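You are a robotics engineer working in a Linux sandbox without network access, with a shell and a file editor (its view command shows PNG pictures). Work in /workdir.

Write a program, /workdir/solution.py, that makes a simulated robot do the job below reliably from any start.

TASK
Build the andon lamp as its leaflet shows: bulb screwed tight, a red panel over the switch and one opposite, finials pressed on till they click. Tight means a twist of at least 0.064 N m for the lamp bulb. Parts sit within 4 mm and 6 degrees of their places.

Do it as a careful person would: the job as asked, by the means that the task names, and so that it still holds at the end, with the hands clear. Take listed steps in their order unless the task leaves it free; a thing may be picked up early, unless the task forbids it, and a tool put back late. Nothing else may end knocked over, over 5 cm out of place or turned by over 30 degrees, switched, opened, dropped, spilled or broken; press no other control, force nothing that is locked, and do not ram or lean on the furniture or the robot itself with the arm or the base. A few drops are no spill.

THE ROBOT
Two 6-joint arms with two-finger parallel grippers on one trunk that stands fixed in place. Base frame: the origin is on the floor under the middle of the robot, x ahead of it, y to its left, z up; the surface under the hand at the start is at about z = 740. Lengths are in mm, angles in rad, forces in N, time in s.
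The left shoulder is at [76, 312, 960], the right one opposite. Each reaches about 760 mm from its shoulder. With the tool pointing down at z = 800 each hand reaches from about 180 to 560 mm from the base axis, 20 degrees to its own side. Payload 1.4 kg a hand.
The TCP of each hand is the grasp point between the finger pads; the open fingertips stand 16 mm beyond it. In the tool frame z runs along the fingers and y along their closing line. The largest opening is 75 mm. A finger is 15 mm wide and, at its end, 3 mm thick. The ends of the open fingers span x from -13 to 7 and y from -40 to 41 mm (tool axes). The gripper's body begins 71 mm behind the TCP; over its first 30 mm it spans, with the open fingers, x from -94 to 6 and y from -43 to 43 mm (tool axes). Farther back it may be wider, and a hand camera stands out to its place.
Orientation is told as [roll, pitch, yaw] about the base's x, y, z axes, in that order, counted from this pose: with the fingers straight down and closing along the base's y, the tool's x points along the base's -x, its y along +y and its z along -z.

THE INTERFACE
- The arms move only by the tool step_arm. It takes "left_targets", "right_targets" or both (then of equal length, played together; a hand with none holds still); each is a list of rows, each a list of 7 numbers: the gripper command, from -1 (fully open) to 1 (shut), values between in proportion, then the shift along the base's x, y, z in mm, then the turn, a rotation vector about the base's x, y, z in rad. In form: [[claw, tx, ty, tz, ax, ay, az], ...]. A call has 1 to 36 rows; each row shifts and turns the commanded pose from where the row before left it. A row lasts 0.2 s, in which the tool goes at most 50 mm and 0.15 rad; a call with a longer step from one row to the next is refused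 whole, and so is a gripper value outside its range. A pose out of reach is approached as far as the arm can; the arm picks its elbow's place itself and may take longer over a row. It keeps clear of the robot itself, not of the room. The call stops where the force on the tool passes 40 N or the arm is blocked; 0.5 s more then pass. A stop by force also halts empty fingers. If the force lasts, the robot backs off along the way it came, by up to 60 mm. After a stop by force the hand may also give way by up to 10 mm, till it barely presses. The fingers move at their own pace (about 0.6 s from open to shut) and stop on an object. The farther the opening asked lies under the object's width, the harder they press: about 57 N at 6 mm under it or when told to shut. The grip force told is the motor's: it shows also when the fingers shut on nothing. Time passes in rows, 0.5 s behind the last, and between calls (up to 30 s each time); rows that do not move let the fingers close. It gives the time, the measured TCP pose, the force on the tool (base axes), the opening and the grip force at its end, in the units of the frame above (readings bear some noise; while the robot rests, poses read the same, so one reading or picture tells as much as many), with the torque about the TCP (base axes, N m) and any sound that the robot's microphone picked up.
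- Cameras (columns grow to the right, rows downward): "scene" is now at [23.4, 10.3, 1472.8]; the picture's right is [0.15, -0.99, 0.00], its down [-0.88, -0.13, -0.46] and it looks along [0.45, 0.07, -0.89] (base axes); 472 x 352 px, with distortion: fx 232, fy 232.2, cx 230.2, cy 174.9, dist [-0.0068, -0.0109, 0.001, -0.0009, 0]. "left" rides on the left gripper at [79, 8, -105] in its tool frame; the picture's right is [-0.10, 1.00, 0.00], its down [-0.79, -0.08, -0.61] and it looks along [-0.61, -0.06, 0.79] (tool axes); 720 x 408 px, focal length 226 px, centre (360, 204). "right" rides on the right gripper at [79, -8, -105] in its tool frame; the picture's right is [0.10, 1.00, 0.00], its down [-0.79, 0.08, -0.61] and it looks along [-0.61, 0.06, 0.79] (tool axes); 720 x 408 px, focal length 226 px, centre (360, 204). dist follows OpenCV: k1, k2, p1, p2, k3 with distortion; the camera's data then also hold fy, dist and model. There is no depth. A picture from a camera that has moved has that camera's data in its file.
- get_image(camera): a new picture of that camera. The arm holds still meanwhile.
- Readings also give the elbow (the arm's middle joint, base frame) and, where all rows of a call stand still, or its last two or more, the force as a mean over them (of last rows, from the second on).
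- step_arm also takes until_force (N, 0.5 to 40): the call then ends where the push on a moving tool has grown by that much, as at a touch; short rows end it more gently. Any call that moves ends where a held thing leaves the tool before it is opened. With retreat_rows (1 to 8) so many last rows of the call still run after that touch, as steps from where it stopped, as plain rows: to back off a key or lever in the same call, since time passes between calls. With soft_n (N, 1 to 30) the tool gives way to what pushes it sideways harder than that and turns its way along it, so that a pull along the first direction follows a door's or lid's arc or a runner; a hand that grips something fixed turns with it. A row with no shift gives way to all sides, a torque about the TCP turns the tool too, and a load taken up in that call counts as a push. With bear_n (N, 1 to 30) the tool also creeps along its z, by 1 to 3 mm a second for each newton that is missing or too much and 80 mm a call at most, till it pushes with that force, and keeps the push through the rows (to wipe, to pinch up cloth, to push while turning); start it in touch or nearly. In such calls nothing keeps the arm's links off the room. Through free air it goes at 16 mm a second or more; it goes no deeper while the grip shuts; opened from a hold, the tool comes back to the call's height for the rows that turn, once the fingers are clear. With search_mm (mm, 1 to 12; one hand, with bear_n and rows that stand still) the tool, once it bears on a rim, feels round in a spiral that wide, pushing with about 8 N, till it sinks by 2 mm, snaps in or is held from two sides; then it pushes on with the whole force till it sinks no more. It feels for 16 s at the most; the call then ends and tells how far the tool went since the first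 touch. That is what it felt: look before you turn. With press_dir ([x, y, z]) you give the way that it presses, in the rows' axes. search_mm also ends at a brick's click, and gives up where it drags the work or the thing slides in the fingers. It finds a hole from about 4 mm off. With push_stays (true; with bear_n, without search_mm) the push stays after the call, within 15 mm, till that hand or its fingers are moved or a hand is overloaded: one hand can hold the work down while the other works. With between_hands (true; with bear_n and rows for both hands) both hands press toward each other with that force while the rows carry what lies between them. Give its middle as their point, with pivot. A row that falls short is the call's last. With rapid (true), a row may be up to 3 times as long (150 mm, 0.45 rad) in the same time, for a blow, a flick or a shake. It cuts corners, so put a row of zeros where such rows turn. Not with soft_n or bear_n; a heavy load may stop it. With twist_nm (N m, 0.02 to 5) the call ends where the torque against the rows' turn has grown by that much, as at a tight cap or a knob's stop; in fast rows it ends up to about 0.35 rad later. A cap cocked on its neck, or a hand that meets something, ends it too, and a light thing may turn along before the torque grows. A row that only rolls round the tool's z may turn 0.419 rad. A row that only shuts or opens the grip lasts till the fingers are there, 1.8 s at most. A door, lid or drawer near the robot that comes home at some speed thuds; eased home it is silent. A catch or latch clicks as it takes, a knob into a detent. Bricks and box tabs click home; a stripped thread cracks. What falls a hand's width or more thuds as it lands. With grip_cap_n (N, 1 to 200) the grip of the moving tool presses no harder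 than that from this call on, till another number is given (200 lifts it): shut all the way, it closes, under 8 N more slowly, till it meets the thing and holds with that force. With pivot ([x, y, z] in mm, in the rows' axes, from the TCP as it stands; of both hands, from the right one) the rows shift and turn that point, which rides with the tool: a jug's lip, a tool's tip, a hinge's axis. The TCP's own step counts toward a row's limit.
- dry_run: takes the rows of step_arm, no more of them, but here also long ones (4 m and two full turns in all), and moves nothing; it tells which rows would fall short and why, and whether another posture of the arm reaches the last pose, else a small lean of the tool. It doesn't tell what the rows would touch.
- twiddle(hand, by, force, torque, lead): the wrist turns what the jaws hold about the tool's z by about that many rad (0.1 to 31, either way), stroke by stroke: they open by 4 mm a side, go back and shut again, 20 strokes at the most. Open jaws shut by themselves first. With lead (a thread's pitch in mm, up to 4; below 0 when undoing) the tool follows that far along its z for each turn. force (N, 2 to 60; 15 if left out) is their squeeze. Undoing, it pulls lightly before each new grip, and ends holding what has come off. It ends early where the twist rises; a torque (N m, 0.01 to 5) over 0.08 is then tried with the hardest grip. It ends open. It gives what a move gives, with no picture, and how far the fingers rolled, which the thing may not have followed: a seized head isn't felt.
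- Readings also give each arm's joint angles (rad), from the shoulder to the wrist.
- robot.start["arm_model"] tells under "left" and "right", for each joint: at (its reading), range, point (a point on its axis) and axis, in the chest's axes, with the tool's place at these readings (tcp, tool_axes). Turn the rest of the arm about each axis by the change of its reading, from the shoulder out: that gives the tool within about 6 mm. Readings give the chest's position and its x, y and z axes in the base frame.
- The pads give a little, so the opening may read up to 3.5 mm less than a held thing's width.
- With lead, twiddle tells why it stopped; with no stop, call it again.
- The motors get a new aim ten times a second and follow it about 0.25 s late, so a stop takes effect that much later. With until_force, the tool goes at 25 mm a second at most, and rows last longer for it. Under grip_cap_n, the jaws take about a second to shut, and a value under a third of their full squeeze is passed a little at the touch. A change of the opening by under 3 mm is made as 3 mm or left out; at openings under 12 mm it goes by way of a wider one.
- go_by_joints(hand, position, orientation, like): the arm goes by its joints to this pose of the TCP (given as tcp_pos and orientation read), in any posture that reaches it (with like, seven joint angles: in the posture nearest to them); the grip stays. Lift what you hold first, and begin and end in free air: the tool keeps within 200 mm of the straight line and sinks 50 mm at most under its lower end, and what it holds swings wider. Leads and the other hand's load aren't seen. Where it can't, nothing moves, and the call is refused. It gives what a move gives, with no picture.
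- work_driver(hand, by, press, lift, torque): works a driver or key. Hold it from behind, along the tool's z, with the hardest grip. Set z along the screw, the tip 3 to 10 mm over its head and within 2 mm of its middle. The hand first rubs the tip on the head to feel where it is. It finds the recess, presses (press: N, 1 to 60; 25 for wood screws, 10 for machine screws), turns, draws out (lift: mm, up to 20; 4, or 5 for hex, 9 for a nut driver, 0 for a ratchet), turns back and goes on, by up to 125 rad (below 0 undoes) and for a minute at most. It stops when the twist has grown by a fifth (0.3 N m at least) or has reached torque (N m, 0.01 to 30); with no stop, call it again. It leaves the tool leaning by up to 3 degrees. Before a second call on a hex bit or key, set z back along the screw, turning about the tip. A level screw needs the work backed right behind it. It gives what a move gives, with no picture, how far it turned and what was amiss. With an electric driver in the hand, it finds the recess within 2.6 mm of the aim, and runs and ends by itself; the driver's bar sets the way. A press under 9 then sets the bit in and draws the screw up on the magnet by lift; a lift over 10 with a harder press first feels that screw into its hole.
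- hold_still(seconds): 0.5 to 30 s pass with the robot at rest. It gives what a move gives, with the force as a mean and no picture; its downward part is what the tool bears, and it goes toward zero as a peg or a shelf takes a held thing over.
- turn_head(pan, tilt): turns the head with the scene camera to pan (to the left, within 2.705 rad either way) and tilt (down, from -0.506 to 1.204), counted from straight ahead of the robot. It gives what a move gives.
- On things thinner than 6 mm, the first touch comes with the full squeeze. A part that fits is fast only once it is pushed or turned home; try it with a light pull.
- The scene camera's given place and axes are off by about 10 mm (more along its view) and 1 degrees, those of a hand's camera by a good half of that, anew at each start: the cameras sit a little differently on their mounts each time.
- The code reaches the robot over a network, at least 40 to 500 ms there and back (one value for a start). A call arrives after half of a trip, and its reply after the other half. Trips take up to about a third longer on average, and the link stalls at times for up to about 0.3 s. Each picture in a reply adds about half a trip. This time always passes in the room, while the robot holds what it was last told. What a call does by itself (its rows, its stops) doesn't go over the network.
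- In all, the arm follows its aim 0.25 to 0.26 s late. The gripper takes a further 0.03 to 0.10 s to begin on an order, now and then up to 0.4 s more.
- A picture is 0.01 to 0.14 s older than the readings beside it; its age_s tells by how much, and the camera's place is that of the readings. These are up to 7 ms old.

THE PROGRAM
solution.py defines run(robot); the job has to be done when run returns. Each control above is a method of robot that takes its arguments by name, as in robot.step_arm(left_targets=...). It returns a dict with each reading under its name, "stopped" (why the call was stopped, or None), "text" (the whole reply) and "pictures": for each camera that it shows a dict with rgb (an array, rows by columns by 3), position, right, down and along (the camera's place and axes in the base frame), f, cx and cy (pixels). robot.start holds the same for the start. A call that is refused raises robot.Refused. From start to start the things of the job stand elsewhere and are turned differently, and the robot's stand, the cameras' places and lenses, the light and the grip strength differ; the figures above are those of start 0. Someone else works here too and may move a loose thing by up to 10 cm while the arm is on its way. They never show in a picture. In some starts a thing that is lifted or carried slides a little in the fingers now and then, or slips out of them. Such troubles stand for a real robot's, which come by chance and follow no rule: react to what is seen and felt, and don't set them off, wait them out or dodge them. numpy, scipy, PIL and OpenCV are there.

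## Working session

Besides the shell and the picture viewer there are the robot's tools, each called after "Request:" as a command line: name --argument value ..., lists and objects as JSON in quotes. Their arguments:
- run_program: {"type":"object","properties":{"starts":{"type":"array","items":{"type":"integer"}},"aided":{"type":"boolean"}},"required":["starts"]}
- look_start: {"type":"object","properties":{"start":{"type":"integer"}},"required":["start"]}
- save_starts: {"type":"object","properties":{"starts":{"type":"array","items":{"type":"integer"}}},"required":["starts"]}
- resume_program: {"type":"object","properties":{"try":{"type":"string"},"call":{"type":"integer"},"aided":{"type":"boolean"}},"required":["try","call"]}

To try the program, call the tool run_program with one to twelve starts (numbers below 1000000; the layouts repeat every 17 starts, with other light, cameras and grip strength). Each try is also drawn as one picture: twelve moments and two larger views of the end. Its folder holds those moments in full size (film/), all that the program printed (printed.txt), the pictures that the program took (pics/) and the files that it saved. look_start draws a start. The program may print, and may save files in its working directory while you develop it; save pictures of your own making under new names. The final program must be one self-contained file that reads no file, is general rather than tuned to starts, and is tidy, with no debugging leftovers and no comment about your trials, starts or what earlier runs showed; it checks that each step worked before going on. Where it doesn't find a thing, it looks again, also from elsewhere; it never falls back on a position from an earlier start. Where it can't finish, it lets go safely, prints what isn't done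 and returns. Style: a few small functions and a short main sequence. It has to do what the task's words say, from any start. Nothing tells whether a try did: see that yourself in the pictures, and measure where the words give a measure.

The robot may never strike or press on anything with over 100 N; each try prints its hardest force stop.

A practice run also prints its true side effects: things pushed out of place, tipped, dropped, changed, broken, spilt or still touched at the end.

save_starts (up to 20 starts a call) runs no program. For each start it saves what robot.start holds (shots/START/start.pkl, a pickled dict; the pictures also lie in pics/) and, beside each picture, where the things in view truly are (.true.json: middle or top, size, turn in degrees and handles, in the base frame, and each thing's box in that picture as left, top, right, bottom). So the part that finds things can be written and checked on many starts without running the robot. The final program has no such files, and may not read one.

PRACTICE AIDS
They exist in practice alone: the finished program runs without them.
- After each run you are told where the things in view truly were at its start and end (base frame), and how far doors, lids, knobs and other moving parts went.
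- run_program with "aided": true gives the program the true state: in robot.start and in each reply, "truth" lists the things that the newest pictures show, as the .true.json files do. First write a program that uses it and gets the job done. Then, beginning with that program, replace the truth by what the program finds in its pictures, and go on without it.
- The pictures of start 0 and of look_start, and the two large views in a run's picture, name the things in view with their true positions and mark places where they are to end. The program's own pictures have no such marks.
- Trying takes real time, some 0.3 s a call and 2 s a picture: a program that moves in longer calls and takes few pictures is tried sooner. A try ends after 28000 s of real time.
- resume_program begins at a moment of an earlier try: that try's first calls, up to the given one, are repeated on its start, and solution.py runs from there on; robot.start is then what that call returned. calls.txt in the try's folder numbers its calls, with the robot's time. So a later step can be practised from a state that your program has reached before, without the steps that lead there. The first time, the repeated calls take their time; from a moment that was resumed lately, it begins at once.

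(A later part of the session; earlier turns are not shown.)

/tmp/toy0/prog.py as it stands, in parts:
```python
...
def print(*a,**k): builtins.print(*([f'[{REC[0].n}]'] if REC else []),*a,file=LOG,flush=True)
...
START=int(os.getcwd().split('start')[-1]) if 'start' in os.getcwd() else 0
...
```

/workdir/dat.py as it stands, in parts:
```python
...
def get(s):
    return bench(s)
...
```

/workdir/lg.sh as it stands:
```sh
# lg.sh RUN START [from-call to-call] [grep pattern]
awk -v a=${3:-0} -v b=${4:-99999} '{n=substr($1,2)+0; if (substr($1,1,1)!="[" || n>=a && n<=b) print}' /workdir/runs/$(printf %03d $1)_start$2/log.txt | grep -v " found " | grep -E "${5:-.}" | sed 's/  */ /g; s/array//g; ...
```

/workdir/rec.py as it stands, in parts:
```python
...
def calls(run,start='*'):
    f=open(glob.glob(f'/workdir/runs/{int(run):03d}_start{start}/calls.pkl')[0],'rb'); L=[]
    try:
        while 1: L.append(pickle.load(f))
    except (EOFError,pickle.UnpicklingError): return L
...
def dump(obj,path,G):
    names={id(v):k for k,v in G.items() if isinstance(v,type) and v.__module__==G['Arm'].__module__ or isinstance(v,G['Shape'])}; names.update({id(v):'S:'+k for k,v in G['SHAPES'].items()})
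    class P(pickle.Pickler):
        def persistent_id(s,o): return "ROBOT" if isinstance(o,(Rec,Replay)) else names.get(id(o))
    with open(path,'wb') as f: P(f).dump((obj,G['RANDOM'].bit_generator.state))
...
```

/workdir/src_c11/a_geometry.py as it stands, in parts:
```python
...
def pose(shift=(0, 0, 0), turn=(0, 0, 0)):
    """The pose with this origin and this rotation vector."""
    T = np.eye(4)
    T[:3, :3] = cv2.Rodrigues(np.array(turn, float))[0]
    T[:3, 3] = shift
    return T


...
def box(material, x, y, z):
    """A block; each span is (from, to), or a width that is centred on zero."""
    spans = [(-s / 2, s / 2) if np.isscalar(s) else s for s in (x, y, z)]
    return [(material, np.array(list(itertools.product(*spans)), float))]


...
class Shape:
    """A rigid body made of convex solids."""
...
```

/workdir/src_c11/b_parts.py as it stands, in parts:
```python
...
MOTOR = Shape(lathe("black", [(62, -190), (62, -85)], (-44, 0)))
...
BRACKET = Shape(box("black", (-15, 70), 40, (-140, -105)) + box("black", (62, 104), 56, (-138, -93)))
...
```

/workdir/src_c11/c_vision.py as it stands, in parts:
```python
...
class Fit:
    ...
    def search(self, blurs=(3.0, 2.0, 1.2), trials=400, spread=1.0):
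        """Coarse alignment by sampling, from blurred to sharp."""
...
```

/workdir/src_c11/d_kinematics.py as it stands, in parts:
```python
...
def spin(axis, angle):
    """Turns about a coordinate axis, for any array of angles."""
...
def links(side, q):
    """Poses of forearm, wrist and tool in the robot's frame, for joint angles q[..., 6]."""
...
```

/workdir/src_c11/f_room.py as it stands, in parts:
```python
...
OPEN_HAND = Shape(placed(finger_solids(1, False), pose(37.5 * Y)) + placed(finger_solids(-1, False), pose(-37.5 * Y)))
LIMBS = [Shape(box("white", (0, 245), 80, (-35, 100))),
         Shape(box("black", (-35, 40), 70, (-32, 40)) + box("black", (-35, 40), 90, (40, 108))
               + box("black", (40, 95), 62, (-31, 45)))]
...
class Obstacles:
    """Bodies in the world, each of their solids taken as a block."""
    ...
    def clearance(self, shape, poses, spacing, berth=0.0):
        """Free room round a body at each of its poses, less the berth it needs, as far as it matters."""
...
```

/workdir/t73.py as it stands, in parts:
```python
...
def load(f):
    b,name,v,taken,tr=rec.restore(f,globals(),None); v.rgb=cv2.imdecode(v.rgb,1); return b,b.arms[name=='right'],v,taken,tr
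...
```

View /workdir/runs/029_start107/film.png

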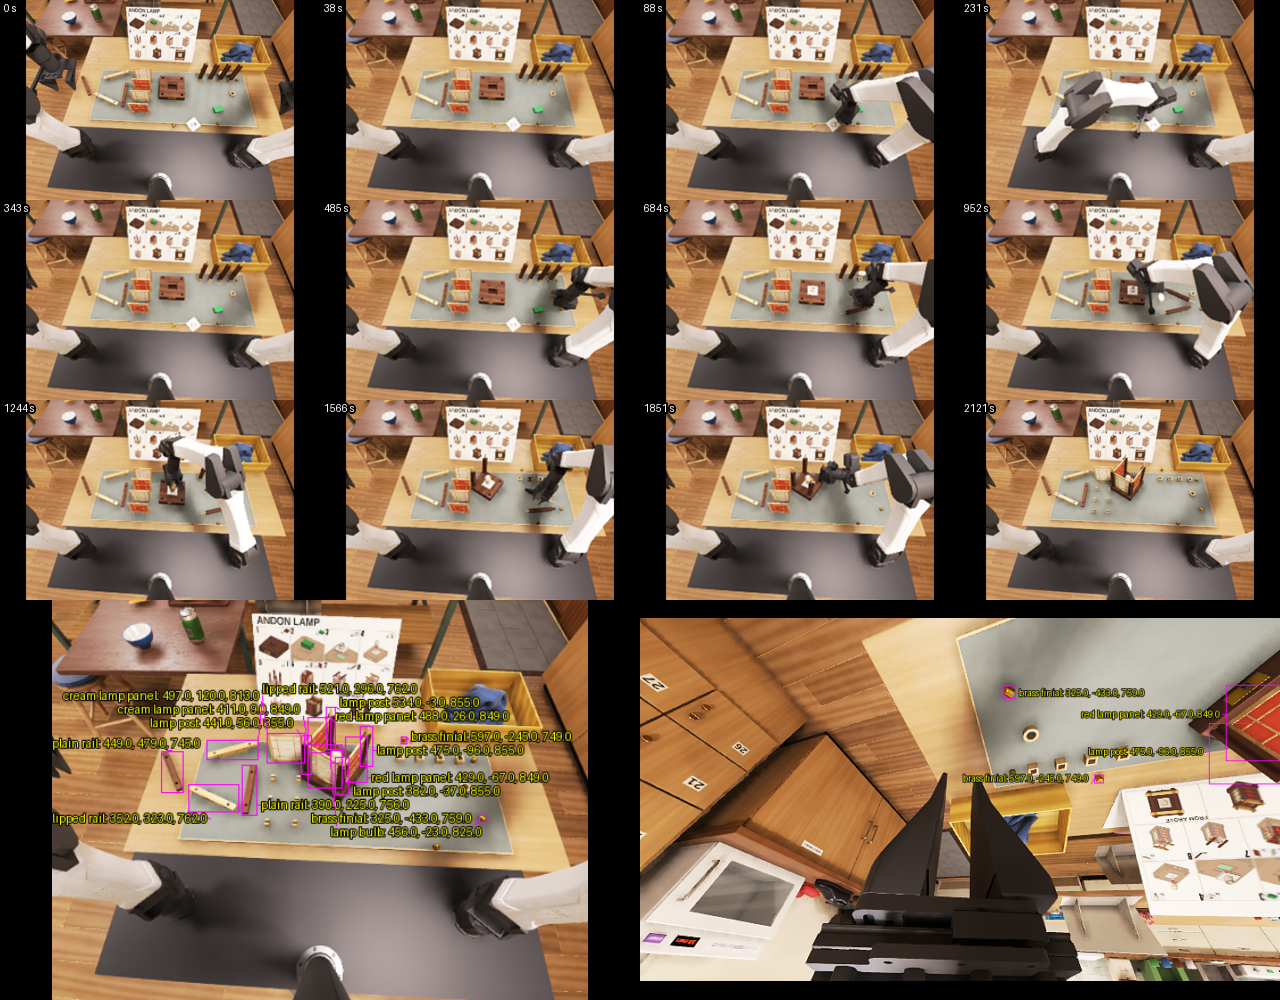

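```bash
cd /workdir; cat > t79.py <<'EOF'
"""t79.py RUN START from to : raw calls"""
from dbg import *
import sys
np.set_printoptions(precision=2,suppress=True,linewidth=220)
run,s,a,b=map(int,sys.argv[1:5]); C=rec.calls(run,s)
for n in range(a,b+1):
    name,args,r=C[n]
    if not isinstance(r,dict): print(n,name,r); continue
    o=''
    for side in ('left','right'):
        if side+'_targets' in args:
            R=np.array(args[side+'_targets']); o+=f" {side[0]} rows {len(R)} sum {R[:,1:].sum(0)} -> tcp {np.array(r[side+'_tcp_pos']).round(1)} q {np.array(r[side+'_joint angles'])[[0,1,3,4,5,6]]} F {r[side+'_ft_force']} w {r[side+'_grip_width']}"
    t=' | '.join(l for l in r.get('text','').split('\n') if not l.startswith(('time','left','right','chest','head pan','truth')))[:330]
    print(n,name[:4],r.get('time'),o,{k:v for k,v in args.items() if 'targets' not in k} or '',t if name!='get_image' else '')
EOF
python t79.py 29 107 366 372; python t79.py 29 97 559 561;  python t79.py 29 98 118 120; python t79.py 29 99 661 663; python t79.py 29 101 587 589; python t79.py 29 106 629 631
```

```text
366 step 1439.1  r rows 12 sum [-2.33 -0.12 -0.48  0.07 -0.08 -0.  ] -> tcp [338.8  13.3 891.4] q [ 1.09  0.25  2.19 -0.01  2.4   0.87] F [0.6, -0.4, -0.6] w 18.1  
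367 step 1442.7  r rows 14 sum [ -8.76  -7.89 -26.65  -0.05   0.05   0.02] -> tcp [337.2  12.8 880.6] q [ 1.09  0.27  2.21 -0.05  2.4   0.87] F [0.9, -0.3, 1.6] w 18.1  
368 step 1445.0  r rows 24 sum [ 2.96  3.54 -1.62 -0.06  0.07 -0.  ] -> tcp [331.9   8.2 877.8] q [ 1.09  0.25  2.24 -0.06  2.4   0.87] F [2.1, -0.1, 1.1] w 18.1  
369 step 1445.9  r rows 1 sum [ 0.  0.  0.  0. -0. -0.] -> tcp [332.    8.1 877.8] q [ 1.09  0.25  2.24 -0.06  2.4   0.87] F [1.5, 1.2, 1.1] w 18.1  
370 step 1447.0  r rows 9 sum [ 0.27 -0.24 15.34  0.   -0.    0.  ] -> tcp [332.3   7.9 878. ] q [ 1.09  0.25  2.24 -0.06  2.39  0.87] F [1.4, 0.0, -0.4] w 18.1  
371 step 1457.5  r rows 30 sum [18.52 -6.65 19.29 -0.03 -0.17  1.54] -> tcp [340.6 -11.5 881.4] q [ 0.59  0.19  2.27 -0.04  0.87 -0.73] F [0.4, 1.1, -0.4] w 18.3  
372 get_ None  {'camera': 'right'} 
559 get_ None  {'camera': 'left'} 
560 step 2020.8  l rows 12 sum [ -2.07  -3.26 -30.66  -0.01  -0.01   0.  ] -> tcp [ 311.1 -319.9  795.6] q [ 1.22  1.18  1.44 -0.71  1.46 -1.54] F [-0.7, 2.4, 1.3] w 10.0  
561 step 2029.2  l rows 18 sum [90.9  20.67 31.18 -0.02  0.04  0.6 ] -> tcp [ 401.3 -299.3  822.1] q [ 1.21  1.29  1.04 -0.37  2.   -1.3 ] F [0.5, -0.3, -1.0] w 10.0  
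118 step 531.3  l rows 1 sum [ 0.  0.  0. -0.  0.  0.] -> tcp [ 262.8 -192.6  784.4] q [ 1.26  1.11  0.92  1.06  1.59 -1.96] F [0.7, -0.6, 0.6] w 42.4  
119 step 532.4  l rows 5 sum [-2.88  1.76 43.69  0.    0.    0.  ] -> tcp [ 262.8 -192.5  784.5] q [ 1.26  1.11  0.92  1.06  1.59 -1.96] F [-0.6, 0.5, 0.9] w 42.4  
120 step 539.7  l rows 21 sum [ 18.6  -36.62  49.63  -0.89   0.19   2.25] -> tcp [ 277.4 -223.7  814.5] q [1.21 0.97 1.1  0.53 1.77 0.32] F [0.8, -3.2, -0.6] w 42.4  
661 step 2149.2  r rows 36 sum [  64.58  535.13 -206.54   -1.68   -0.33    2.74] -> tcp [314.4  59.4 863.3] q [ 1.25  0.5   1.97  0.3   2.16 -1.77] F [-0.2, 0.2, 0.0] w 28.4  
662 step 2150.6  r rows 11 sum [-13.91 -49.32 -51.49  -0.18   0.1   -0.03] -> tcp [301.8  10.5 809.6] q [ 1.23  0.57  2.06  0.36  2.13 -1.75] F [-0.7, -1.7, 1.0] w 28.4  
663 step 2173.2  r rows 36 sum [  27.33 -478.21  238.74    1.75    0.18   -2.18] -> tcp [ 329.4 -475.9 1036.7] q [-0.46  0.02  1.59  1.18  1.65 -0.57] F [1.7, -0.9, -0.4] w 28.4  
587 step 2244.7  l rows 5 sum [-10.29   2.82  44.89  -0.    -0.     0.  ] -> tcp [494.4 211.1 996.8] q [ 0.2   0.58  0.99  1.25  1.55 -0.07] F [-0.9, 0.3, -2.2] w 28.7  
588 step 2258.3  l rows 35 sum [-210.04 -329.06 -190.64    1.24   -0.35   -2.51] -> tcp [ 286.9 -117.2  822.1] q [ 1.29  0.76  1.56  0.68  1.97 -1.79] F [-0.4, -0.7, 0.8] w 28.7  
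589 step 2272.8  l rows 36 sum [29.45 22.27 -5.68 -0.84  1.55  2.63] -> tcp [315.8 -95.6 814.9] q [0.81 0.96 1.16 0.96 1.24 0.85] F [-4.0, 4.6, -0.2] w 28.7  
629 step 2390.8  l rows 5 sum [-9.54  5.97 42.6   0.   -0.    0.  ] -> tcp [485.1 210.9 989.7] q [ 0.19  0.61  0.97  1.32  1.45 -0.28] F [-1.4, 0.5, -1.6] w 28.7  
630 step 2402.4  l rows 36 sum [-186.31 -280.37 -189.43    1.53   -0.91   -1.89] -> tcp [299.1 -68.3 810.5] q [ 1.25  0.68  1.79  0.52  2.03 -1.78] F [0.3, -0.2, 1.9] w 28.7  
631 step 2413.7  l rows 35 sum [-0.95 -9.85 -7.38 -0.04  0.21  0.44] -> tcp [295.7 -76.8 796.1] q [ 1.26  1.04  1.15  1.12  2.   -1.22] F [-1.3, 0.2, -0.4] w 28.7  
```

```bash
cd /workdir; cat > t80.py <<'EOF'
from dbg import *
import sys,re
run=int(sys.argv[1])
for s in map(int,sys.argv[2:]):
    C=rec.calls(run,s)
    for n,(name,args,r) in enumerate(C):
        if isinstance(r,dict):
            L=[l for l in r.get('text','').split('\n') if re.search('reach|body|leant|short|block',l)]
            if L: print(s,n,' | '.join(L)[:420])
EOF
python t80.py 29 97 98 99 100 101 102 103 104 105 106 107 108 | awk '!/^104/ || c++<3'
```

```text
97 560 left hand out of reach, approached as far as the arm can: row 5 (row 5: the arm would meet the robot's body; short by 10.0 mm and 0.017 rad)
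98 116 left hand out of reach, approached as far as the arm can: row 6 (row 6: the arm would meet the robot's body; short by 6.0 mm and 0.017 rad)
98 119 left hand out of reach, approached as far as the arm can: row 2 (row 2: the arm would meet the robot's body; short by 11.0 mm and 0.0 rad)
99 662 right hand out of reach, approached as far as the arm can: row 4 (row 4: the arm would meet the robot's body; short by 6.0 mm and 0.035 rad)
101 588 left hand out of reach, approached as far as the arm can: row 28 (row 28: the arm would meet the robot's body; short by 9.0 mm and 0.035 rad)
104 612 stopped in row 5 (left hand): the arm was blocked; the commanded pose is now the measured one
104 633 stopped in row 5 (left hand): the arm was blocked; the commanded pose is now the measured one
104 653 stopped in row 5 (left hand): the arm was blocked; the commanded pose is now the measured one
106 630 left hand out of reach, approached as far as the arm can: row 35 (row 35: the arm would meet the robot's body; short by 7.0 mm and 0.035 rad)
107 368 right hand out of reach, approached as far as the arm can: row 8 (row 8: the arm would meet the robot's body; short by 5.0 mm and 0.017 rad)
107 370 right hand out of reach, approached as far as the arm can: row 2 (row 2: the arm would meet the robot's body; short by 4.0 mm and 0.017 rad)
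```

```bash
cd /workdir; cat > t81.py <<'EOF'
"""collect refusals and accepted poses of all runs"""
from dbg import *
import sys,re
bad,good=[],[]
for d in sorted(glob.glob('runs/0[2-9]*_start*')):
    run,s=int(d[5:8]),int(d.split('start')[1])
    if not os.path.exists(d+'/calls.pkl'): continue
    try: C=rec.calls(run,s)
    except Exception as e: print(d,e); continue
    for n,(name,args,r) in enumerate(C):
        if name=='step_arm' and isinstance(r,dict):
            side='left' if 'left_targets' in args else 'right'; oth='right' if side=='left' else 'left'
            q,qo=(np.array(r[k+'_joint angles'])[[0,1,3,4,5,6]] for k in (side,oth))
            row=(run,s,n,1 if side=='left' else -1,q,qo,r[side+'_grip_width'])
            m=re.search(r'row (\d+): the arm would (.*?);',r['text'])
            if m: bad.append(row+(m.group(2),np.array(args[side+'_targets'])[int(m.group(1))-1]))
            else: good.append(row)
    del C
pickle.dump((bad,good),open('refusals.pkl','wb')); print(len(bad),len(good))
np.set_printoptions(precision=2,suppress=True,linewidth=220)
for b in bad: print(b[:4],b[4],b[6],b[7],links(b[3],b[4])[2][:3,3].round())
EOF
timeout 570 python t81.py
```

```text
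11 26466
(25, 80, 599, 1) [-0.44 -0.06  2.71 -0.12  1.34 -0.3 ] 30.8 meet the robot's body [320. 394. 815.]
(25, 82, 606, -1) [ 1.23  0.55  2.1   0.29  2.13 -1.81] 28.8 meet the robot's body [303.  12. 812.]
(25, 91, 562, 1) [1.08 0.92 1.3  0.9  1.8  1.57] 28.1 meet the robot's body [ 274. -116.  775.]
(29, 101, 588, 1) [ 1.29  0.76  1.56  0.68  1.97 -1.79] 28.7 meet the robot's body [ 287. -117.  821.]
(29, 106, 630, 1) [ 1.25  0.68  1.79  0.52  2.03 -1.78] 28.7 meet the robot's body [299. -69. 811.]
(29, 107, 368, -1) [ 1.09  0.25  2.24 -0.06  2.4   0.87] 18.1 meet the robot's body [332.   8. 878.]
(29, 107, 370, -1) [ 1.09  0.25  2.24 -0.06  2.39  0.87] 18.1 meet the robot's body [332.   7. 878.]
(29, 97, 560, 1) [ 1.22  1.18  1.44 -0.71  1.46 -1.54] 10.0 meet the robot's body [ 312. -320.  796.]
(29, 98, 116, 1) [ 1.26  1.11  0.92  1.06  1.59 -1.96] 42.4 meet the robot's body [ 263. -193.  785.]
(29, 98, 119, 1) [ 1.26  1.11  0.92  1.06  1.59 -1.96] 42.4 meet the robot's body [ 263. -193.  784.]
(29, 99, 662, -1) [ 1.23  0.57  2.06  0.36  2.13 -1.75] 28.4 meet the robot's body [302.  10. 810.]
```

```bash
cd /workdir; cat > t82.py <<'EOF'
from dbg import *
np.set_printoptions(precision=0,suppress=True,linewidth=220)
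bad,good=pickle.load(open('refusals.pkl','rb'))
def frames(side,q):
    f,w,t=links(side,q)
    sh=pose([60,300*side,960])@spin(2,-side*q[:,0])@pose(20*X)@spin(1,q[:,1])
    return sh,f,w,t
UP=Shape(box("white",70,70,(0,264)))
names=['upper','fore','wrist','motor','brack','hand']
col=Obstacles([(Shape(box("black",(-60,75),110,(852,1600))),np.eye(4))],150); low=Obstacles([(Shape(box("black",(-200,147),832,(600,852))),np.eye(4))],150)
def D(rows):
    out=np.zeros((len(rows),12))
    for side in (1,-1):
        k=[i for i,r in enumerate(rows) if r[3]==side]; q=np.array([rows[i][4] for i in k])
        sh,f,w,t=frames(side,q)
        P=[(UP,sh),(LIMBS[0],f),(LIMBS[1],w),(MOTOR,t),(BRACKET,t),(OPEN_HAND,t)]
        out[k]=np.array([o.clearance(s,T,16) for o in (col,low) for s,T in P]).T
    return out
B=D(bad); print('col',names,'low',names)
for b,d in zip(bad,B): print(b[:3],d)
good=[g for g in good if g[4][0]>0.8 or g[4][2]>2.3]; print(len(good))
Gd=np.concatenate([D(good[i:i+300]) for i in range(0,len(good),300)]); pickle.dump((B,Gd,good),open('/tmp/d.pkl','wb'))
for j in range(12):
    o=np.argsort(Gd[:,j])[:60:6]; print(('col','low')[j//6],names[j%6],Gd[o,j],good[o[0]][:3])
EOF
timeout 570 python t82.py
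```

```text
col ['upper', 'fore', 'wrist', 'motor', 'brack', 'hand'] low ['upper', 'fore', 'wrist', 'motor', 'brack', 'hand']
(25, 80, 599) [150. 150. 150. 150. 150. 150. 106. 138. 113. 128.  11. 127.]
(25, 82, 606) [ 58.  28.  38.  60. 135. 127.  89. 101.  36.  33.  89.  51.]
(25, 91, 562) [ 66.  61. 149. 150. 116. 150.  80. 114. 103. 116.   4.  78.]
(29, 101, 588) [ 21.  12.  52.  82. 144. 115.  83. 106.  65.  39.  99.  40.]
(29, 106, 630) [ 36.  21.  49.  71. 143. 123.  86.  99.  48.  41.  97.  49.]
(29, 107, 368) [122.  59.  55. 101.  84. 150.  99. 147. 106. 131.  13. 132.]
(29, 107, 370) [122.  60.  56. 101.  84. 150.  99. 147. 106. 131.  13. 132.]
(29, 97, 560) [ 34.  29.  83. 150. 150. 150.  75.  -4.   7.  51. 117.  69.]
(29, 98, 116) [ 25.  20. 132. 150. 150. 141.  76.  87.  67.  40. 103.  32.]
(29, 98, 119) [ 25.  20. 132. 150. 150. 141.  76.  86.  67.  40. 103.  32.]
(29, 99, 662) [ 54.  27.  40.  61. 134. 126.  89.  99.  35.  33.  88.  49.]
4490
col upper [-9.  8. 17. 22. 26. 27. 28. 30. 30. 31.] (25, 86, 1025)
col fore [-36.  -5.   2.  11.  16.  19.  20.  21.  23.  25.] (25, 86, 1025)
col wrist [18. 32. 41. 45. 49. 51. 53. 57. 60. 62.] (28, 91, 13)
col motor [36. 62. 66. 69. 72. 78. 83. 89. 91. 94.] (28, 91, 13)
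col brack [17. 20. 26. 30. 32. 34. 37. 44. 48. 50.] (25, 84, 838)
col hand [ 48.  80.  95.  99. 104. 105. 107. 108. 110. 110.] (22, 64, 51)
low upper [73. 74. 74. 74. 74. 74. 75. 75. 75. 75.] (21, 22, 27)
low fore [-3. 20. 50. 61. 62. 65. 66. 67. 69. 70.] (29, 97, 566)
low wrist [13. 14. 19. 27. 31. 34. 38. 42. 45. 47.] (25, 82, 614)
low motor [32. 36. 40. 42. 46. 48. 51. 54. 55. 55.] (25, 82, 609)
low brack [ 2.  6.  7.  8. 12. 13. 14. 15. 17. 18.] (29, 107, 113)
low hand [30. 32. 33. 34. 34. 35. 36. 38. 39. 39.] (25, 96, 574)
```

```bash
cd /workdir; W=210 ./lg.sh 29 103 385 480
```

```text
[386] short [-1.3 -0 -2.5 0.2 5.2 -0.9] [1.2 0.9 -1.1]
[387] at grasp [0.1 1 1.5 -0.4 -2.7 -2.6] [-0.1 -0.1 0.4] (([1 , -0.1, 0]), -90.0, 0)
[388] shut 3.5 4.0 54.2 [0 0.6 1.5 -0.4 -2.7 -3.6] [-2.5 0.1 0.1]
[391] grasp False 0.72 0.71 511 [0 0.3 -0.1 -0.4 2.1 -0.2] [0 0.3 -0.3 -0.1 1.9 -0.6]
[391] over 0.66 (np.float64(0.7), 556) [-14 2.4 4.1 -10.6 -11.8 1.5] lamp [-11 -0.5 -82.6] seat [0 -0.2] [0.0, 0.78] (([-0.2, -0.4, -0.2]), -95.0, 1)
[393] grasp False 0.69 0.7 438 [0 0.2 -0.2 -0.3 0.4 -2.2] [0 0.2 -0.3 -0 0.1 -2.2]
[393] over 0.67 (np.float64(0.73), 551) [0.7 -1.3 -1.7 4.3 3.6 1.8] lamp [-11 -0.5 -82.5] seat [0.3 -0.2] [0.0, 0.78] (([0.2, -0.1, 0]), -94.0, 0)
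[395] near [2 0.1 0.2 -4.8 -0.6 2.8] [-0.1 -1.3 -0]
[396] work [-1.7 3.2 -7.9 17 11.3 -4.1] [-0 -0 -2] [1.3 -1.5 0.7] [1 -1 -3] 
[397] work [-1.2 2.5 -15.9 11 3.9 -1.8] [-0 -0 -1] [-2.7 0.5 -1.6] [1 1 1] 
[398] work [0.1 0.1 47.4 0.9 -3.6 -0.5] [-0 -0 -0.5] [0.2 0.1 0.9] [4 0 2] 
[399] work [-0.6 -0 35.8 -4.2 -3.5 -4.8] [-0 -0 -0.5] [1.4 -1.2 0.2] [-3 1 3] 
[400] work [-0.9 2 17.2 11.9 3.1 -7.2] [-0 -0 -2.5] [-0.7 0 -0.3] [-8 -7 2] 
[401] work [-0.8 1.9 0.3 7 -2.9 -5.1] [-0 -0 -2.5] [1.9 -0.8 0.2] [-7 -5 -1] 
[405] check 0.64 0.39 33 [0.1 -0 -0 0 0.8 -1.5] 0.04 7 [-1.5 1.5 2.1 7.2 -1.4 -10] (([-0 , -0 , 0.2]), -95.0, 0)
[407] check 0.67 0.56 589 [-0.1 -0 0 0.7 5.7 -1.9] 0.58 576 [-0.4 2.4 1.6 24.5 4.7 1.8] (([0.1, 0.2, 0.2]), -95.0, 0)
[407] == cream panel [0 55] call 407 t=1373 cpu=281
[407] move cream panel left 2.1 [-87 170 62] to [-6 54.7 97.8] None [35 35] 4.0
[409] seen 0.65 0.6 197 [1.1 0.1 -0 0 8.4 -4.5]
[411] short [-0.5 0.8 1.8 -1.3 -0.7 2.5] [-1.1 0.8 0.7]
[412] at grasp [0.1 0.5 -2.3 0.8 -0.2 5.9] [-0.1 0.7 0.2] (([0.9, -0.1, 0]), -90.0, 0)
[413] shut 3.5 4.0 54.4 [0.2 0.4 -2.2 0.8 -0.1 3.9] [-0.1 -0.2 0]
[416] grasp False 0.75 0.76 378 [-0.5 -0.2 -0.3 -3.3 0 -4.4] [-0.4 -0.2 -0.5 -2.6 0.9 -4.6]
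[416] over 0.72 (np.float64(0.7), 1124) [0.9 14.4 -1.2 2.7 3.4 1.9] lamp [-10.6 -0.5 -81.8] seat [0.1 0.1] [0.82, 0.0] (([1 , -0 , 0.5]), -5.0, 0)
[418] grasp False 0.72 0.73 355 [-0.4 -0.1 -0.3 -2 -0.2 -5.4] [-0.3 -0.1 -0.5 -0.8 0.8 -5.7]
[418] over 0.69 (np.float64(0.65), 917) [-0 0.1 -0.9 2.5 -2.9 1.9] lamp [-10.7 -0.4 -81.7] seat [-0 0] [0.77, 0.0] (([1.2, -0.3, 0.8]), -5.0, 0)
[420] near [-1.2 -1.7 1.3 -2.6 -4.4 0.6] [1.3 -0.1 -0]
[421] work [-3.4 4.2 -6.2 10.9 21.3 3.3] [-0 -0 -2] [1.1 -0.7 0] [1 1 4] 
[422] work [-3.3 3.1 -18.1 8.1 17.7 1.5] [-0 -0 -1] [-3.2 1.9 -3.3] [-4 -3 1] 
[423] work [-2.6 2.5 47.6 -1.9 8.9 0.2] [-0 -0 -0.5] [1.7 -1 1.2] [-1 7 0] 
[424] work [-2 2.4 36 -2.1 6.9 0.2] [-0 -0 -0.5] [1.2 -1 1.5] [5 8 -1] 
[425] work [-2.3 2.7 26.7 -2.3 4.9 0.1] [-0 -0 -2.5] [2.3 -2.6 5.5] [7 12 0] 
[426] work [-2.9 2.5 19.8 -6.7 2.4 -1.8] [-0 -0 -4.5] [-1.4 0.8 6.3] [3 6 1] 
[430] check 0.47 0.3 88 [-0 -0 -0 -0.1 -0.1 -2.5] 0.32 141 [2.6 2.6 18.7 -14.8 -156.5 -82.4] (([3.3, -1 , 22.2]), -5.0, 1)
[432] check 0.48 0.49 404 [-0 -0 -0 0.5 -0.8 -10.8] 0.75 451 [6.1 -0.2 29.3 -34.2 86 -40.5] (([3.2, -0.8, 22.2]), -5.0, 1)
[434] check 0.33 0.52 421 [-0 -0.2 -0 4.4 -1.4 -11] 0.64 577 [8 3 25.2 32.9 -48.8 3.4] (([3 , -0.8, 22.2]), -5.0, 1)
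[434] == cream panel [0 -55] call 434 t=1490 cpu=319
[434] move cream panel left 3.9 [53 170 62] to [-17.6 -53.2 97.8] None [50 50] 4.0
[436] seen 0.47 0.63 216 [1.3 0 -0 -0 3.5 6.3]
[438] at grasp [0.8 -0.8 -1 -0 1.1 -3.5] [3.1 1 -0.7] (([0.7, -0 , 0]), -90.0, 0)
[439] shut 3.5 4.0 54.0 [0.6 -0.6 -1 0 1.6 -2.2] [0.7 0.3 -1.2]
[443] setback: the lamp is not where it was
[443] move cream panel left 4.9 [50.6 0 28.7] to [-17.8 -53.8 97.8] None [180 50] 4.0
[445] setback: the lamp is not where it was
[445] move cream panel left 7.9 [50.6 0 28.7] to [-17.8 -53.8 97.8] None [180 50] 4.0
[447] setback: the lamp is not where it was
[447] move cream panel left 10.9 [50.6 0 28.7] to [-17.9 -54.2 97.8] None [180 50] 4.0
[449] setback: the lamp is not where it was
[449] move cream panel left 13.9 [50.6 0 28.7] to [-17.8 -53.9 97.8] None [180 50] 4.0
[451] setback: the lamp is not where it was
[451] move cream panel left 16.9 [50.6 0 28.7] to [-17.6 -53.6 97.8] None [180 50] 4.0
[453] grasp False 0.77 0.77 360 [-0.2 -0.3 -0.2 -2.2 -0.1 -4.7] [-1.8 0 -1.7 4.7 30.3 -6.8]
[453] over 0.31 (np.float64(0.16), 450) [1.1 -14.6 1.9 -1.3 -3.3 0.8] lamp [-14.5 1.6 -63.2] seat [0.3 -0.7] [0.68, 0.0] (([-0.2, -0.7, 0.6]), -4.0, 0)
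[455] grasp False 0.71 0.72 345 [-0 -0 0 0.8 -0.6 -1] [-0.5 0.1 -0.5 3.3 8.7 -1.5]
[455] over 0.34 (np.float64(0.19), 513) [1.2 0 3 -8.3 -8.3 -0.5] lamp [-14.5 1.6 -63.3] seat [0.3 -0.7] [0.54, 0.0] (([-0.1, -1.1, 0.7]), -4.0, 1)
[457] near [-0.9 0.3 -0.2 0.2 0.9 0.2] [1.3 -0.1 -0]
[458] work [-0.6 0.8 -8.6 14 14.7 2.7] [-0 -0 -2] [3.5 -3.4 1.4] [2 -5 4] 
[459] work [0.5 1.4 -23.4 12.1 15.2 -1.5] [-0 -0 -1] [0.2 -1 0.3] [0 -2 0] 
[460] work [0.9 0.9 46.5 -0.7 0.4 -0.6] [-0 -0 -0.5] [0.7 -0.7 0.5] [3 4 2] 
[461] work [0.6 0.5 36.8 -5.6 -6.2 -1.1] [-0 -0 -0.5] [1.4 -1.6 0.7] [1 5 -2] 
[462] work [0.3 0.7 24.3 1.9 -6.9 -2.9] [-0 -0 -2.5] [-0.1 1.1 2.9] [7 0 -6] 
[463] work [2.1 0.8 7 -0.3 -1.7 1.1] [-0 -0 -2.5] [2.3 -3.7 0] [0 -12 -1] 
[464] work [1.3 -0.3 -1.5 -2 -7.5 -3.5] [-0 -0 -2.5] [0.9 0 2.3] [3 0 -9] 
[468] check 0.46 0.63 19 [0 0 -0 -0.4 0 0.5] 0.27 9 [1.8 1.2 0.3 -11.3 89.3 -31] (([1.7, -0.3, 0.2]), -4.0, 0)
[470] check 0.37 0.86 244 [0 0.1 -0.3 -1.5 1.8 4.3] 0.86 342 [0.8 -7.9 1.5 -179.4 25.5 -5.4] (([1.8, -0.2, 0.2]), -4.0, 0)
[470] == plain rail [0 55] call 470 t=1647 cpu=418
[470] move plain rail left 1.8 [-101.3 270.7 5.1] to [-9.6 55.7 166] None [20 20] 18.0
[472] seen 0.46 0.76 320 [-0.1 0.5 -0.3 -1.8 -1.7 0.4]
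[474] short [2.5 1.1 2 -3 -8.6 -2] [1.1 -0.1 -0.1]
[475] at grasp [-2 -0.2 -0.3 1 6.4 1.9] [-0.3 0.7 -0.8] (([0.4, -0.1, 0.2]), -12.0, 0)
[476] shut 17.0 18.2 53.8 [-1.9 0.2 -0.2 0.1 6.7 1.6] [0.7 -0.6 -0.4]
[479] grasp False 0.81 0.81 380 [0.3 0.1 0.1 -1.3 -7.7 -1.5] [0.4 0 0.1 -2.1 -9 -1.3]
[479] over 0.42 (np.float64(0.25), 1948) [-3.1 -2 -2.2 -1.6 13.2 1.4] lamp [-13.4 0.8 -68.7] seat [-0.7 -0.4] [0.53, 0.59] (([-0.7, -0.3, 1.3]), -4.0, 1)
```

```bash
cd /workdir; W=200 ./lg.sh 29 104 412 660 "==|move|over|work|check|setback|press|shut" | cut -c1-190
```

```text
[414] shut 3.5 4.0 56.1 [0.5 0.2 0.8 1.5 -3.8 2.6] [0.7 1.2 1.2]
[417] over 0.62 (np.float64(0.63), 464) [14.8 -1.2 9.5 -3.8 -12.5 7.9] lamp [-38.6 0.7 27.2] seat [0.1 0.1] [0.0, 0.55] (([0.3, -0.5, 0.2]), -89.0, 1)
[419] over 0.6 (np.float64(0.58), 317) [0.7 -1 0.1 -2.4 -3.4 1.4] lamp [-38.5 0.7 27.4] seat [0.2 0] [0.0, 0.52] (([-0 , -0.2, 0.8]), -88.0, 0)
[422] work [-4.8 3.7 0.6 18.9 3.9 3.9] [-0 -0 -2] [0 -0.3 0.7] [-1 2 1] 
[424] setback: the red panel does not go in
[424] move red panel left 6.4 [52.1 0.2 30.8] to [16.7 2.2 97.8] None [180 50] 4.0
[426] over 0.58 (np.float64(0.6), 347) [14.7 2.6 -8.9 10.1 15.5 -0.3] lamp [-38.2 1.4 27.3] seat [-0.1 -0] [0.0, 0.52] (([-0 , -0.3, -0.2]), -88.0, 1)
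[428] over 0.62 (np.float64(0.65), 284) [-0.1 0 -7.1 3 10.8 8.6] lamp [-37.9 1.1 26.2] seat [0.1 -0.2] [0.0, 0.56] (([-0.3, -0.3, -0.4]), -89.0, 1)
[431] work [-2.1 2.9 -15.1 20.1 23.7 5.4] [-0 -0 -2] [4.2 -1.2 1.6] [1 5 4] 
[432] work [-2.3 1.9 -24 11.4 16 0.9] [-0 -0 -1] [4.1 0.3 1.1] [3 0 0] 
[433] work [-1.6 1.2 43.3 2.2 0.1 -0.8] [-0 -0 -0.5] [1.3 -0.5 0.8] [0 -1 0] 
[434] work [-1.5 0.3 27.7 -0.9 1.3 -2.2] [-0 -0 -0.5] [1.3 -1 0.6] [3 1 -1] 
[435] work [-1.3 0.2 10.1 -2.9 1.2 -2.1] [-0 -0 -0.5] [-0.6 1.4 -0.1] [-2 1 1] 
[436] work [-1.2 0.3 -0.4 -2.5 -4.5 -0.4] [-0 -0 -0.5] [0.4 -0.1 1.4] [-4 2 1] 
[440] check 0.64 0.44 7 [-0.1 -0 0 0 -0.6 0.2] 0.01 1 [-0.8 0.4 -1.5 -0.7 -0.6 6.9] (([-0.8, -0.6, 0.2]), -89.0, 0)
[442] check 0.69 0.74 212 [-0.2 0.1 -0.1 -0.4 -2.2 -2.1] 0.73 312 [0.7 0 -1.3 12.4 -25.7 -2.8] (([-0.6, -0.2, 0.2]), -89.0, 0)
[442] == red panel [-55 0] call 442 t=1583 cpu=395
[442] move red panel left 1.9 [-17 170 62] to [-93.5 -0.4 97.8] None [30 30] 4.0
[447] shut 3.5 4.0 55.4 [0.7 1 -0.5 0.1 0.9 0.3] [1.4 0 0.4]
[450] over 0.7 (np.float64(0.6), 775) [-15.3 -0.7 3.2 -7.8 -4 0.7] lamp [-38.6 1 26] seat [-0 0.1] [0.0, 0.66] (([0.3, -1.3, -0.1]), -89.0, 1)
[452] over 0.69 (np.float64(0.62), 764) [-0.2 0.7 -2.1 4.2 8.9 7.2] lamp [-38.6 0.9 25.9] seat [0.3 0] [0.0, 0.66] (([0.1, -0.8, 0.6]), -89.0, 0)
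[454] work [-2.2 3.7 -8.6 17.6 16.2 3.7] [-0 -0 -2] [-0.8 0 -0.5] [1 3 -2] 
[455] work [-1 3 -17.9 10.9 12.4 7.7] [-0 -0 -1] [-0.5 0.2 -0.9] [1 1 -3] 
[456] work [-1.1 2.2 44.4 4.6 1.7 0.7] [-0 -0 -0.5] [-2.3 1.8 -2] [-4 -6 -1] 
[457] work [0 0.4 29.1 -0.6 6.6 3.9] [-0 -0 -0.5] [-0.7 0.7 0.1] [-6 0 2] 
[458] work [-0.1 1.3 14.5 1.5 2.4 0.3] [-0 -0 -0.5] [-0.8 1.1 -0.4] [-6 -7 -5] 
[459] work [0.9 1.5 0.9 -2.3 1.4 5.8] [-0 -0 -0.5] [-0.4 0.2 0.6] [1 3 1] 
[460] work [-0.2 1.4 -0.6 -2.5 3.1 2.9] [-0 -0 -0.5] [0.3 -0.5 0.8] [0 5 -3] 
[464] check 0.63 0.74 78 [0 -0 0 -0.1 0.1 -1] 0.69 93 [0.6 1.4 1.5 -36.6 -8.6 0.5] (([0.3, 0 , 0.2]), -88.0, 0)
[464] == cream panel [0 55] call 464 t=1655 cpu=405
[464] move cream panel left 1.7 [-87 170 62] to [-40.1 56.3 97.8] None [25 25] 4.0
[468] shut 3.5 4.0 56.4 [-0.8 0.6 -0.6 2.1 -2.5 -5] [1 0 -0.7]
[472] over 0.68 (np.float64(0.66), 1336) [-1.3 13.7 1.6 -12.1 -6.7 6.5] lamp [-38.8 1.3 25.2] seat [-0.4 0.2] [0.8, 0.65] (([2.3, -0.7, 0.3]), 1.0, 1)
[474] over 0.67 (np.float64(0.63), 1115) [-1 0.3 -1.1 0.7 -0.7 0.4] lamp [-38.8 1.2 25.1] seat [-0.3 0.2] [0.72, 0.33] (([2.4, -0.1, 0.6]), 2.0, 0)
[476] work [-3.7 0.8 -9.3 15.1 15.7 -4.6] [-0 -0 -2] [0.6 -0.8 0.7] [1 -1 4] 
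[477] work [-2.7 0.2 -16.1 3.1 7.9 -3.9] [-0 -0 -1] [1.7 -1.2 0.5] [3 2 0] 
[478] work [-0.7 -0 44.4 0.9 2.8 -5.4] [-0 -0 -0.5] [-0.4 -0.4 0.4] [-1 -5 -2] 
[479] work [-1.6 0.4 30 -0.1 -2.3 1.6] [-0 -0 -0.5] [0.8 -0.5 0.2] [1 -2 0] 
[480] work [-1.4 -0.1 16.1 -2.1 -0.4 -1.3] [-0 -0 -0.5] [-3.2 2 -2.4] [1 -9 5] 
[481] work [-1.7 -0.5 2.3 -3.3 -6.5 -3.4] [-0 -0 -0.5] [1.9 -2 -0.8] [-3 -3 0] 
[482] work [-2.2 -1.1 0.2 -1.7 -4.4 -5.4] [-0 -0 -0.5] [-3.9 1.7 -1] [-3 -8 5] 
[486] check 0.65 0.56 112 [-0 0.2 -0.1 -1.8 -0.3 -12.5] 0.48 121 [-1 -1.1 1.7 -13 -13.5 -5.5] (([1.5, -0.5, 0.2]), 1.0, 0)
[486] == cream panel [0 -55] call 486 t=1728 cpu=417
[486] move cream panel left 3.5 [53 170 62] to [-37.6 -53.8 97.8] None [40 40] 4.0
[492] shut 3.5 4.0 55.9 [0.5 -0.4 2.3 1.3 -8.3 -0.8] [2 -0.2 0.8]
[496] over 0.68 (np.float64(0.66), 524) [0.1 -16.1 3 0.8 -0.7 4] lamp [-39.2 1 27] seat [0.5 -0.2] [0.0, 0.0] (([0.4, 0.1, 0.7]), 1.0, 0)
[498] over 0.68 (np.float64(0.65), 626) [-0 3.4 -2.8 7.1 3.9 11] lamp [-39.1 0.9 26.7] seat [0.4 0.3] [0.7, 0.0] (([0.2, -0.9, 0.9]), 1.0, 1)
[501] work [-2 1.1 -9.4 14.1 19.4 3.3] [-0 -0 -2] [-0.2 0.7 0.1] [-5 -9 1] 
[502] work [-0.9 1.5 -18.4 3.3 9.2 5.4] [-0 -0 -1] [4 -4.1 4.3] [5 2 9] 
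[503] work [-1.7 0.3 44 2.4 5 -1.2] [-0 -0 -0.5] [0 -0.6 1.5] [4 0 -1] 
[504] work [0.7 0.3 30.2 0.2 -5.5 4.1] [-0 -0 -0.5] [-0.7 1.2 -0.9] [2 -3 1] 
[505] work [0.6 0.7 15.2 -1.6 -3.6 2.8] [-0 -0 -0.5] [1.9 -1.9 0.6] [5 2 1] 
[506] work [1 0.1 -0.4 0.1 -6.4 -1] [-0 -0 -0.5] [0.3 0.5 -0.2] [2 -1 -4] 
[510] check 0.55 0.22 67 [-0 0.5 -0.1 -5.4 -0.4 -11.3] 0.48 64 [1.1 0.5 3.5 -8 51 -25.7] (([0.8, -0.3, 0.2]), 2.0, 0)
[512] check 0.66 0.5 383 [-0 -0.4 -0.1 -3.7 1 4.1] 0.36 469 [4.6 -6.1 6.3 -120.6 -71 -30] (([0.9, -0.5, 0.2]), 2.0, 0)
[512] == plain rail [0 55] call 512 t=1811 cpu=428
[512] move plain rail left 1.7 [-50.4 274.8 4.7] to [-40.6 56.3 166] None [10 10] 18.0
[517] shut 17.0 18.2 55.7 [0.6 -0.6 -0 -2.2 3.3 -2.8] [1.7 0.3 -0.5]
[520] over 0.61 (np.float64(0.64), 2116) [-0.9 0.7 0.9 -0.5 7.8 -6.7] lamp [-39 1.2 27.6] seat [-0.6 0.4] [0.58, 0.7] (([0.2, 0.1, 1.4]), 2.0, 1)
[522] work [0.1 0.4 -13.1 -2.5 0.8 -0.4] [-0 -0 -1] [1 0 -1.3] [-1 -1 -4] 
[523] work [0.4 1 4.5 -1.4 -3.1 -1.3] [-0 -0 -0.5] [-0.4 -0.3 -0.6] [-1 -2 2] 
[524] work [0.1 0 -0.7 -1.3 -3.1 -1.3] [-0 -0 -0.5] [1.6 -1 0.8] [3 4 -3] 
[528] check 0.61 0.7 427 [0.6 0.1 0 -0.7 1.7 -1.8] 0.72 427 [0.7 0.2 -0.6 9.4 10.1 -2.6] (([1.6, -0.5, 0]), 1.0, 0)
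[528] == plain rail [0 -55] call 528 t=1861 cpu=437
[528] move plain rail left 2.4 [34.9 457.5 1.8] to [-37.6 -53.6 166] None [23 25] 18.0
[534] shut 17.0 18.2 55.7 [1.5 -2.8 0.7 -11.7 -4.1 -2.7] [-1.8 -1.6 -0.5]
[538] over 0.6 (np.float64(0.62), 2074) [-0.6 0.7 1.1 2.9 -11.3 1.7] lamp [-39.5 1 26.5] seat [0.3 0.5] [0.63, 0.61] (([0.2, -0.8, 1.6]), -178.0, 1)
[540] work [-2.6 0.3 -20.5 11.2 14.2 -1.4] [-0 -0 -1] [-1.8 1.5 -0.6] [1 1 -4] 
[541] work [-0.8 -0.3 -0.7 -2.7 -6.9 -2.4] [-0 -0 -0.5] [-0.7 1.5 0] [-2 4 -5] 
[545] check 0.57 0.83 384 [-0.6 0 -0.6 0.1 -4.8 -7] 0.83 393 [-0.6 -0 -0.7 3 -4.6 -7.4] (([-1.2, -0.4, 0]), -179.0, 0)
[545] == lipped rail [55 0] call 545 t=1910 cpu=443
[545] move lipped rail left 2.4 [41.3 366.4 9.5] to [16.5 3 171.5] None [40 40] 18.0
[550] shut 17.0 18.2 55.7 [1 0.2 0.9 -8.3 -5.8 -3.4] [0 -0.3 -1]
[553] over 0.59 (np.float64(0.4), 1720) [1.1 -3.9 2.1 -11.9 -14 -3.9] lamp [-38.7 0.8 27.2] seat [0.3 0.7] [0.66, 0.04] (([-0.5, 0.1, 1.1]), -88.0, 1)
[556] work [-1.3 0.3 -19.5 16.5 16.6 5.7] [-0 -0 -1] [2.4 -1.6 0.6] [-2 5 1] 
[557] work [0.6 -0.7 1.5 4.4 0.1 8.2] [-0 -0 -0.5] [0.2 -0.5 0.2] [2 4 1] 
[558] work [-0.4 0.7 -2 5.9 0.1 2.3] [-0 -0 -5.5] [-0.7 -0.1 4.1] [21 5 -3] 
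[562] check 0.58 0.7 307 [-0.2 0 -0.1 -1.6 0.5 0.5] 0.75 286 [-0.3 -0.2 -0.2 -3.5 8.9 0.3] (([-0.2, -0.4, 0.5]), -89.0, 0)
[562] == lipped rail [-55 0] call 562 t=1964 cpu=452
[562] move lipped rail left 1.3 [-139 433.9 10.4] to [-94.4 0 171.5] None [10 10] 18.0
[568] shut 17.2 18.2 55.7 [0.3 0.3 -0.6 2.8 -0.9 0.6] [0.6 1.1 -0.1]
[571] over 0.63 (np.float64(0.51), 2133) [-2.6 -1 -0.2 5.7 -11.6 -10.4] lamp [-39.1 1.2 27.4] seat [-0.1 0.3] [0.56, 0.14] (([0.6, 0.1, 1.8]), 92.0, 0)
[574] work [0.6 -1.2 -14.3 -2.7 0.1 0.2] [-0 -0 -1] [-0.2 -0.8 -0.1] [2 0 2] 
[575] work [0.7 -0.9 -0.3 -4.6 -3.8 -4.2] [-0 -0 -0.5] [-0.6 1.3 0.6] [2 3 -1] 
[579] check 0.6 0.69 410 [0.6 -0.2 -0.1 -1.9 0.8 -8.4] 0.73 440 [0.8 -0.5 -0.7 -9 -12.3 -7.4] (([0.8, -1.2, 0.5]), 92.0, 0)
[579] == finial [55 55] call 579 t=2017 cpu=459
[579] move finial left 2.3 [-204.5 47.7 9.2] to [14.9 58.8 192.6] None [25 25] 16.0
[584] shut 14.8 15.6 55.5 [-0.4 0.6 0.2 -1.5 2.6 -0.8] [0.4 0.6 0.2]
[588] over 0.68 (np.float64(0.43), 2265) [0.4 1.3 3 -5.9 -16.9 -2.9] lamp [-38.7 1.5 30.2] seat [0.1 0.4] [0.33] (([15.7, -193.3, -201.1]), 150.0, 0)
[590] work [-0.2 0.3 -8.3 -2 -10.9 -3] [-0 -0 -1] [-2.4 0.6 0] [-8 -3 -5] 
[594] check 0.69 0.65 120 [0.1 -0.4 0 0 -0.1 -0.1] 0.81 103 [-0.1 -0.7 2.4 7 -21.6 0.9] (([15.5, -194.6, -183.6]), 150.0, 0)
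[601] shut 14.5 15.6 55.2 [0.5 0.8 3 -6.3 -4.4 -5.1] [1.6 0.7 1]
[601] pressing left 4.0 15.0 [36]
[602] press 4 [-0.7 -0.3 -1.5 -4.5 10 1.7] [-4.5 1.4 0.4] 14.5 
[603] press 7 [-0.7 -0.1 -2 -5.3 8.2 3.7] [1.1 0.1 6.6] 14.5 
[604] press 10 [-1.2 -0.8 -2.7 -2.6 9.2 2.2] [-3.5 1.6 7.5] 14.5 
[605] press 13 [-1.3 -0.8 -3.6 -3.5 9.6 3] [-1.3 0.7 11] 14.5 
[606] press 16 [-1.3 0.1 -4 -6.2 8.6 2.4] [-0.6 0.4 14.7] 14.5 
[607] press 19 [-1 -0.7 -4.8 -6.1 8.7 2.4] [2.1 -1.1 18.9] 14.5 
[608] press 21 [-1 -0.4 -5.5 -5.7 9.5 2.5] [-2.2 1.3 19.8] 14.5 
[609] press 24 [-2.7 -0.3 -7.8 -3.9 13.1 1.5] [-0.3 -0.9 23.4] 14.5 
[610] press 27 [-2.5 -0.3 -8.4 -5.6 13.9 1] [-1.6 0.7 26.5] 14.5 
[611] press 30 [-3.1 -0.3 -13.3 1 25 1.4] [-1.7 0.2 26.8] 14.5 
[615] setback: the left arm was stopped: stopped in row 5 (left hand): the arm was blocked; the commanded pose is now the measured one
[622] shut 14.5 15.6 56.4 [0.6 -0.9 1.3 -1 -3.3 1] [1 -0.2 0.9]
[622] pressing left 4.1 15.0 [36]
[623] press 4 [-0.3 0.1 -0.8 1.6 1.3 -2.7] [1.7 -0.7 4.8] 14.5 stops so far: 1
[624] press 7 [0 1.1 -1.5 1.4 1.3 -4.7] [3.7 -2.4 9.9] 14.5 stops so far: 1
[625] press 10 [-1 0.1 -2.2 -1.2 0.3 -7.2] [-0.6 -0.3 7.6] 14.5 stops so far: 1
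[626] press 13 [-1 1.1 -2.8 -2.2 -1.5 -7.3] [2.2 -1.6 13.8] 14.5 stops so far: 1
[627] press 16 [-0.9 0 -3.6 -2.2 -1.5 -10.3] [1 0.5 15.5] 14.5 stops so far: 1
[628] press 19 [-0.9 0.1 -4 -2.9 1.2 -7.8] [0.1 0.5 19.5] 14.5 stops so far: 1
[629] press 21 [-1.6 -0.6 -5.1 -2 2.9 -9.7] [-4.2 2.1 18.1] 14.5 stops so far: 1
[630] press 24 [-1.5 1.3 -6.6 -0.7 5.6 -5.7] [-1.9 1.3 22.5] 14.5 stops so far: 1
[631] press 27 [-2 -0.2 -7.9 2 6.5 -7.2] [-0.8 0.2 26.2] 14.5 stops so far: 1
[632] press 30 [-2.6 -0 -12.8 5.1 12.7 -9.1] [-2.6 1.3 26.3] 14.5 stops so far: 1
[636] setback: the left arm was stopped: stopped in row 5 (left hand): the arm was blocked; the commanded pose is now the measured one
[643] shut 14.8 15.6 55.9 [-1.4 -0.4 -1.2 2.2 1.1 1.4] [-1.7 0.4 -0.7]
[643] pressing left 4.3 15.0 [38]
[644] press 4 [0.2 0.2 -0.9 -1.5 4 1] [-1.1 -0.5 2.7] 14.5 stops so far: 2
[645] press 7 [0 0.3 -1.7 -2.4 1.9 -3.7] [-1.5 0.6 5.2] 14.5 stops so far: 2
[646] press 10 [-0.7 -0.2 -2.3 -6.5 5.7 -2.2] [-5.8 2.8 7.5] 14.5 stops so far: 2
[647] press 13 [-0.6 0.5 -3 -6.5 5.7 -0.2] [-1.4 0.4 12] 14.5 stops so far: 2
[648] press 16 [-0.8 -0.5 -3.4 -4.4 6.5 -2] [-0.3 -0.4 14.6] 14.5 stops so far: 2
[649] press 19 [-1.1 -0.3 -4.2 -5.7 5.1 -2] [0.8 0.6 19.9] 14.5 stops so far: 2
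[650] press 22 [-0.9 0.7 -4.9 -4.4 6.5 0] [-1.4 -0.4 20.6] 14.5 stops so far: 2
[651] press 25 [-1.1 -0.4 -7.1 -3.3 16.2 -1.4] [0.4 0.3 24.3] 14.5 stops so far: 2
[652] press 28 [-2.5 0.1 -12 -0.1 21.3 -1.7] [-2.3 1.2 25.5] 14.5 stops so far: 2
[656] setback: the left arm was stopped: stopped in row 5 (left hand): the arm was blocked; the commanded pose is now the measured one
```

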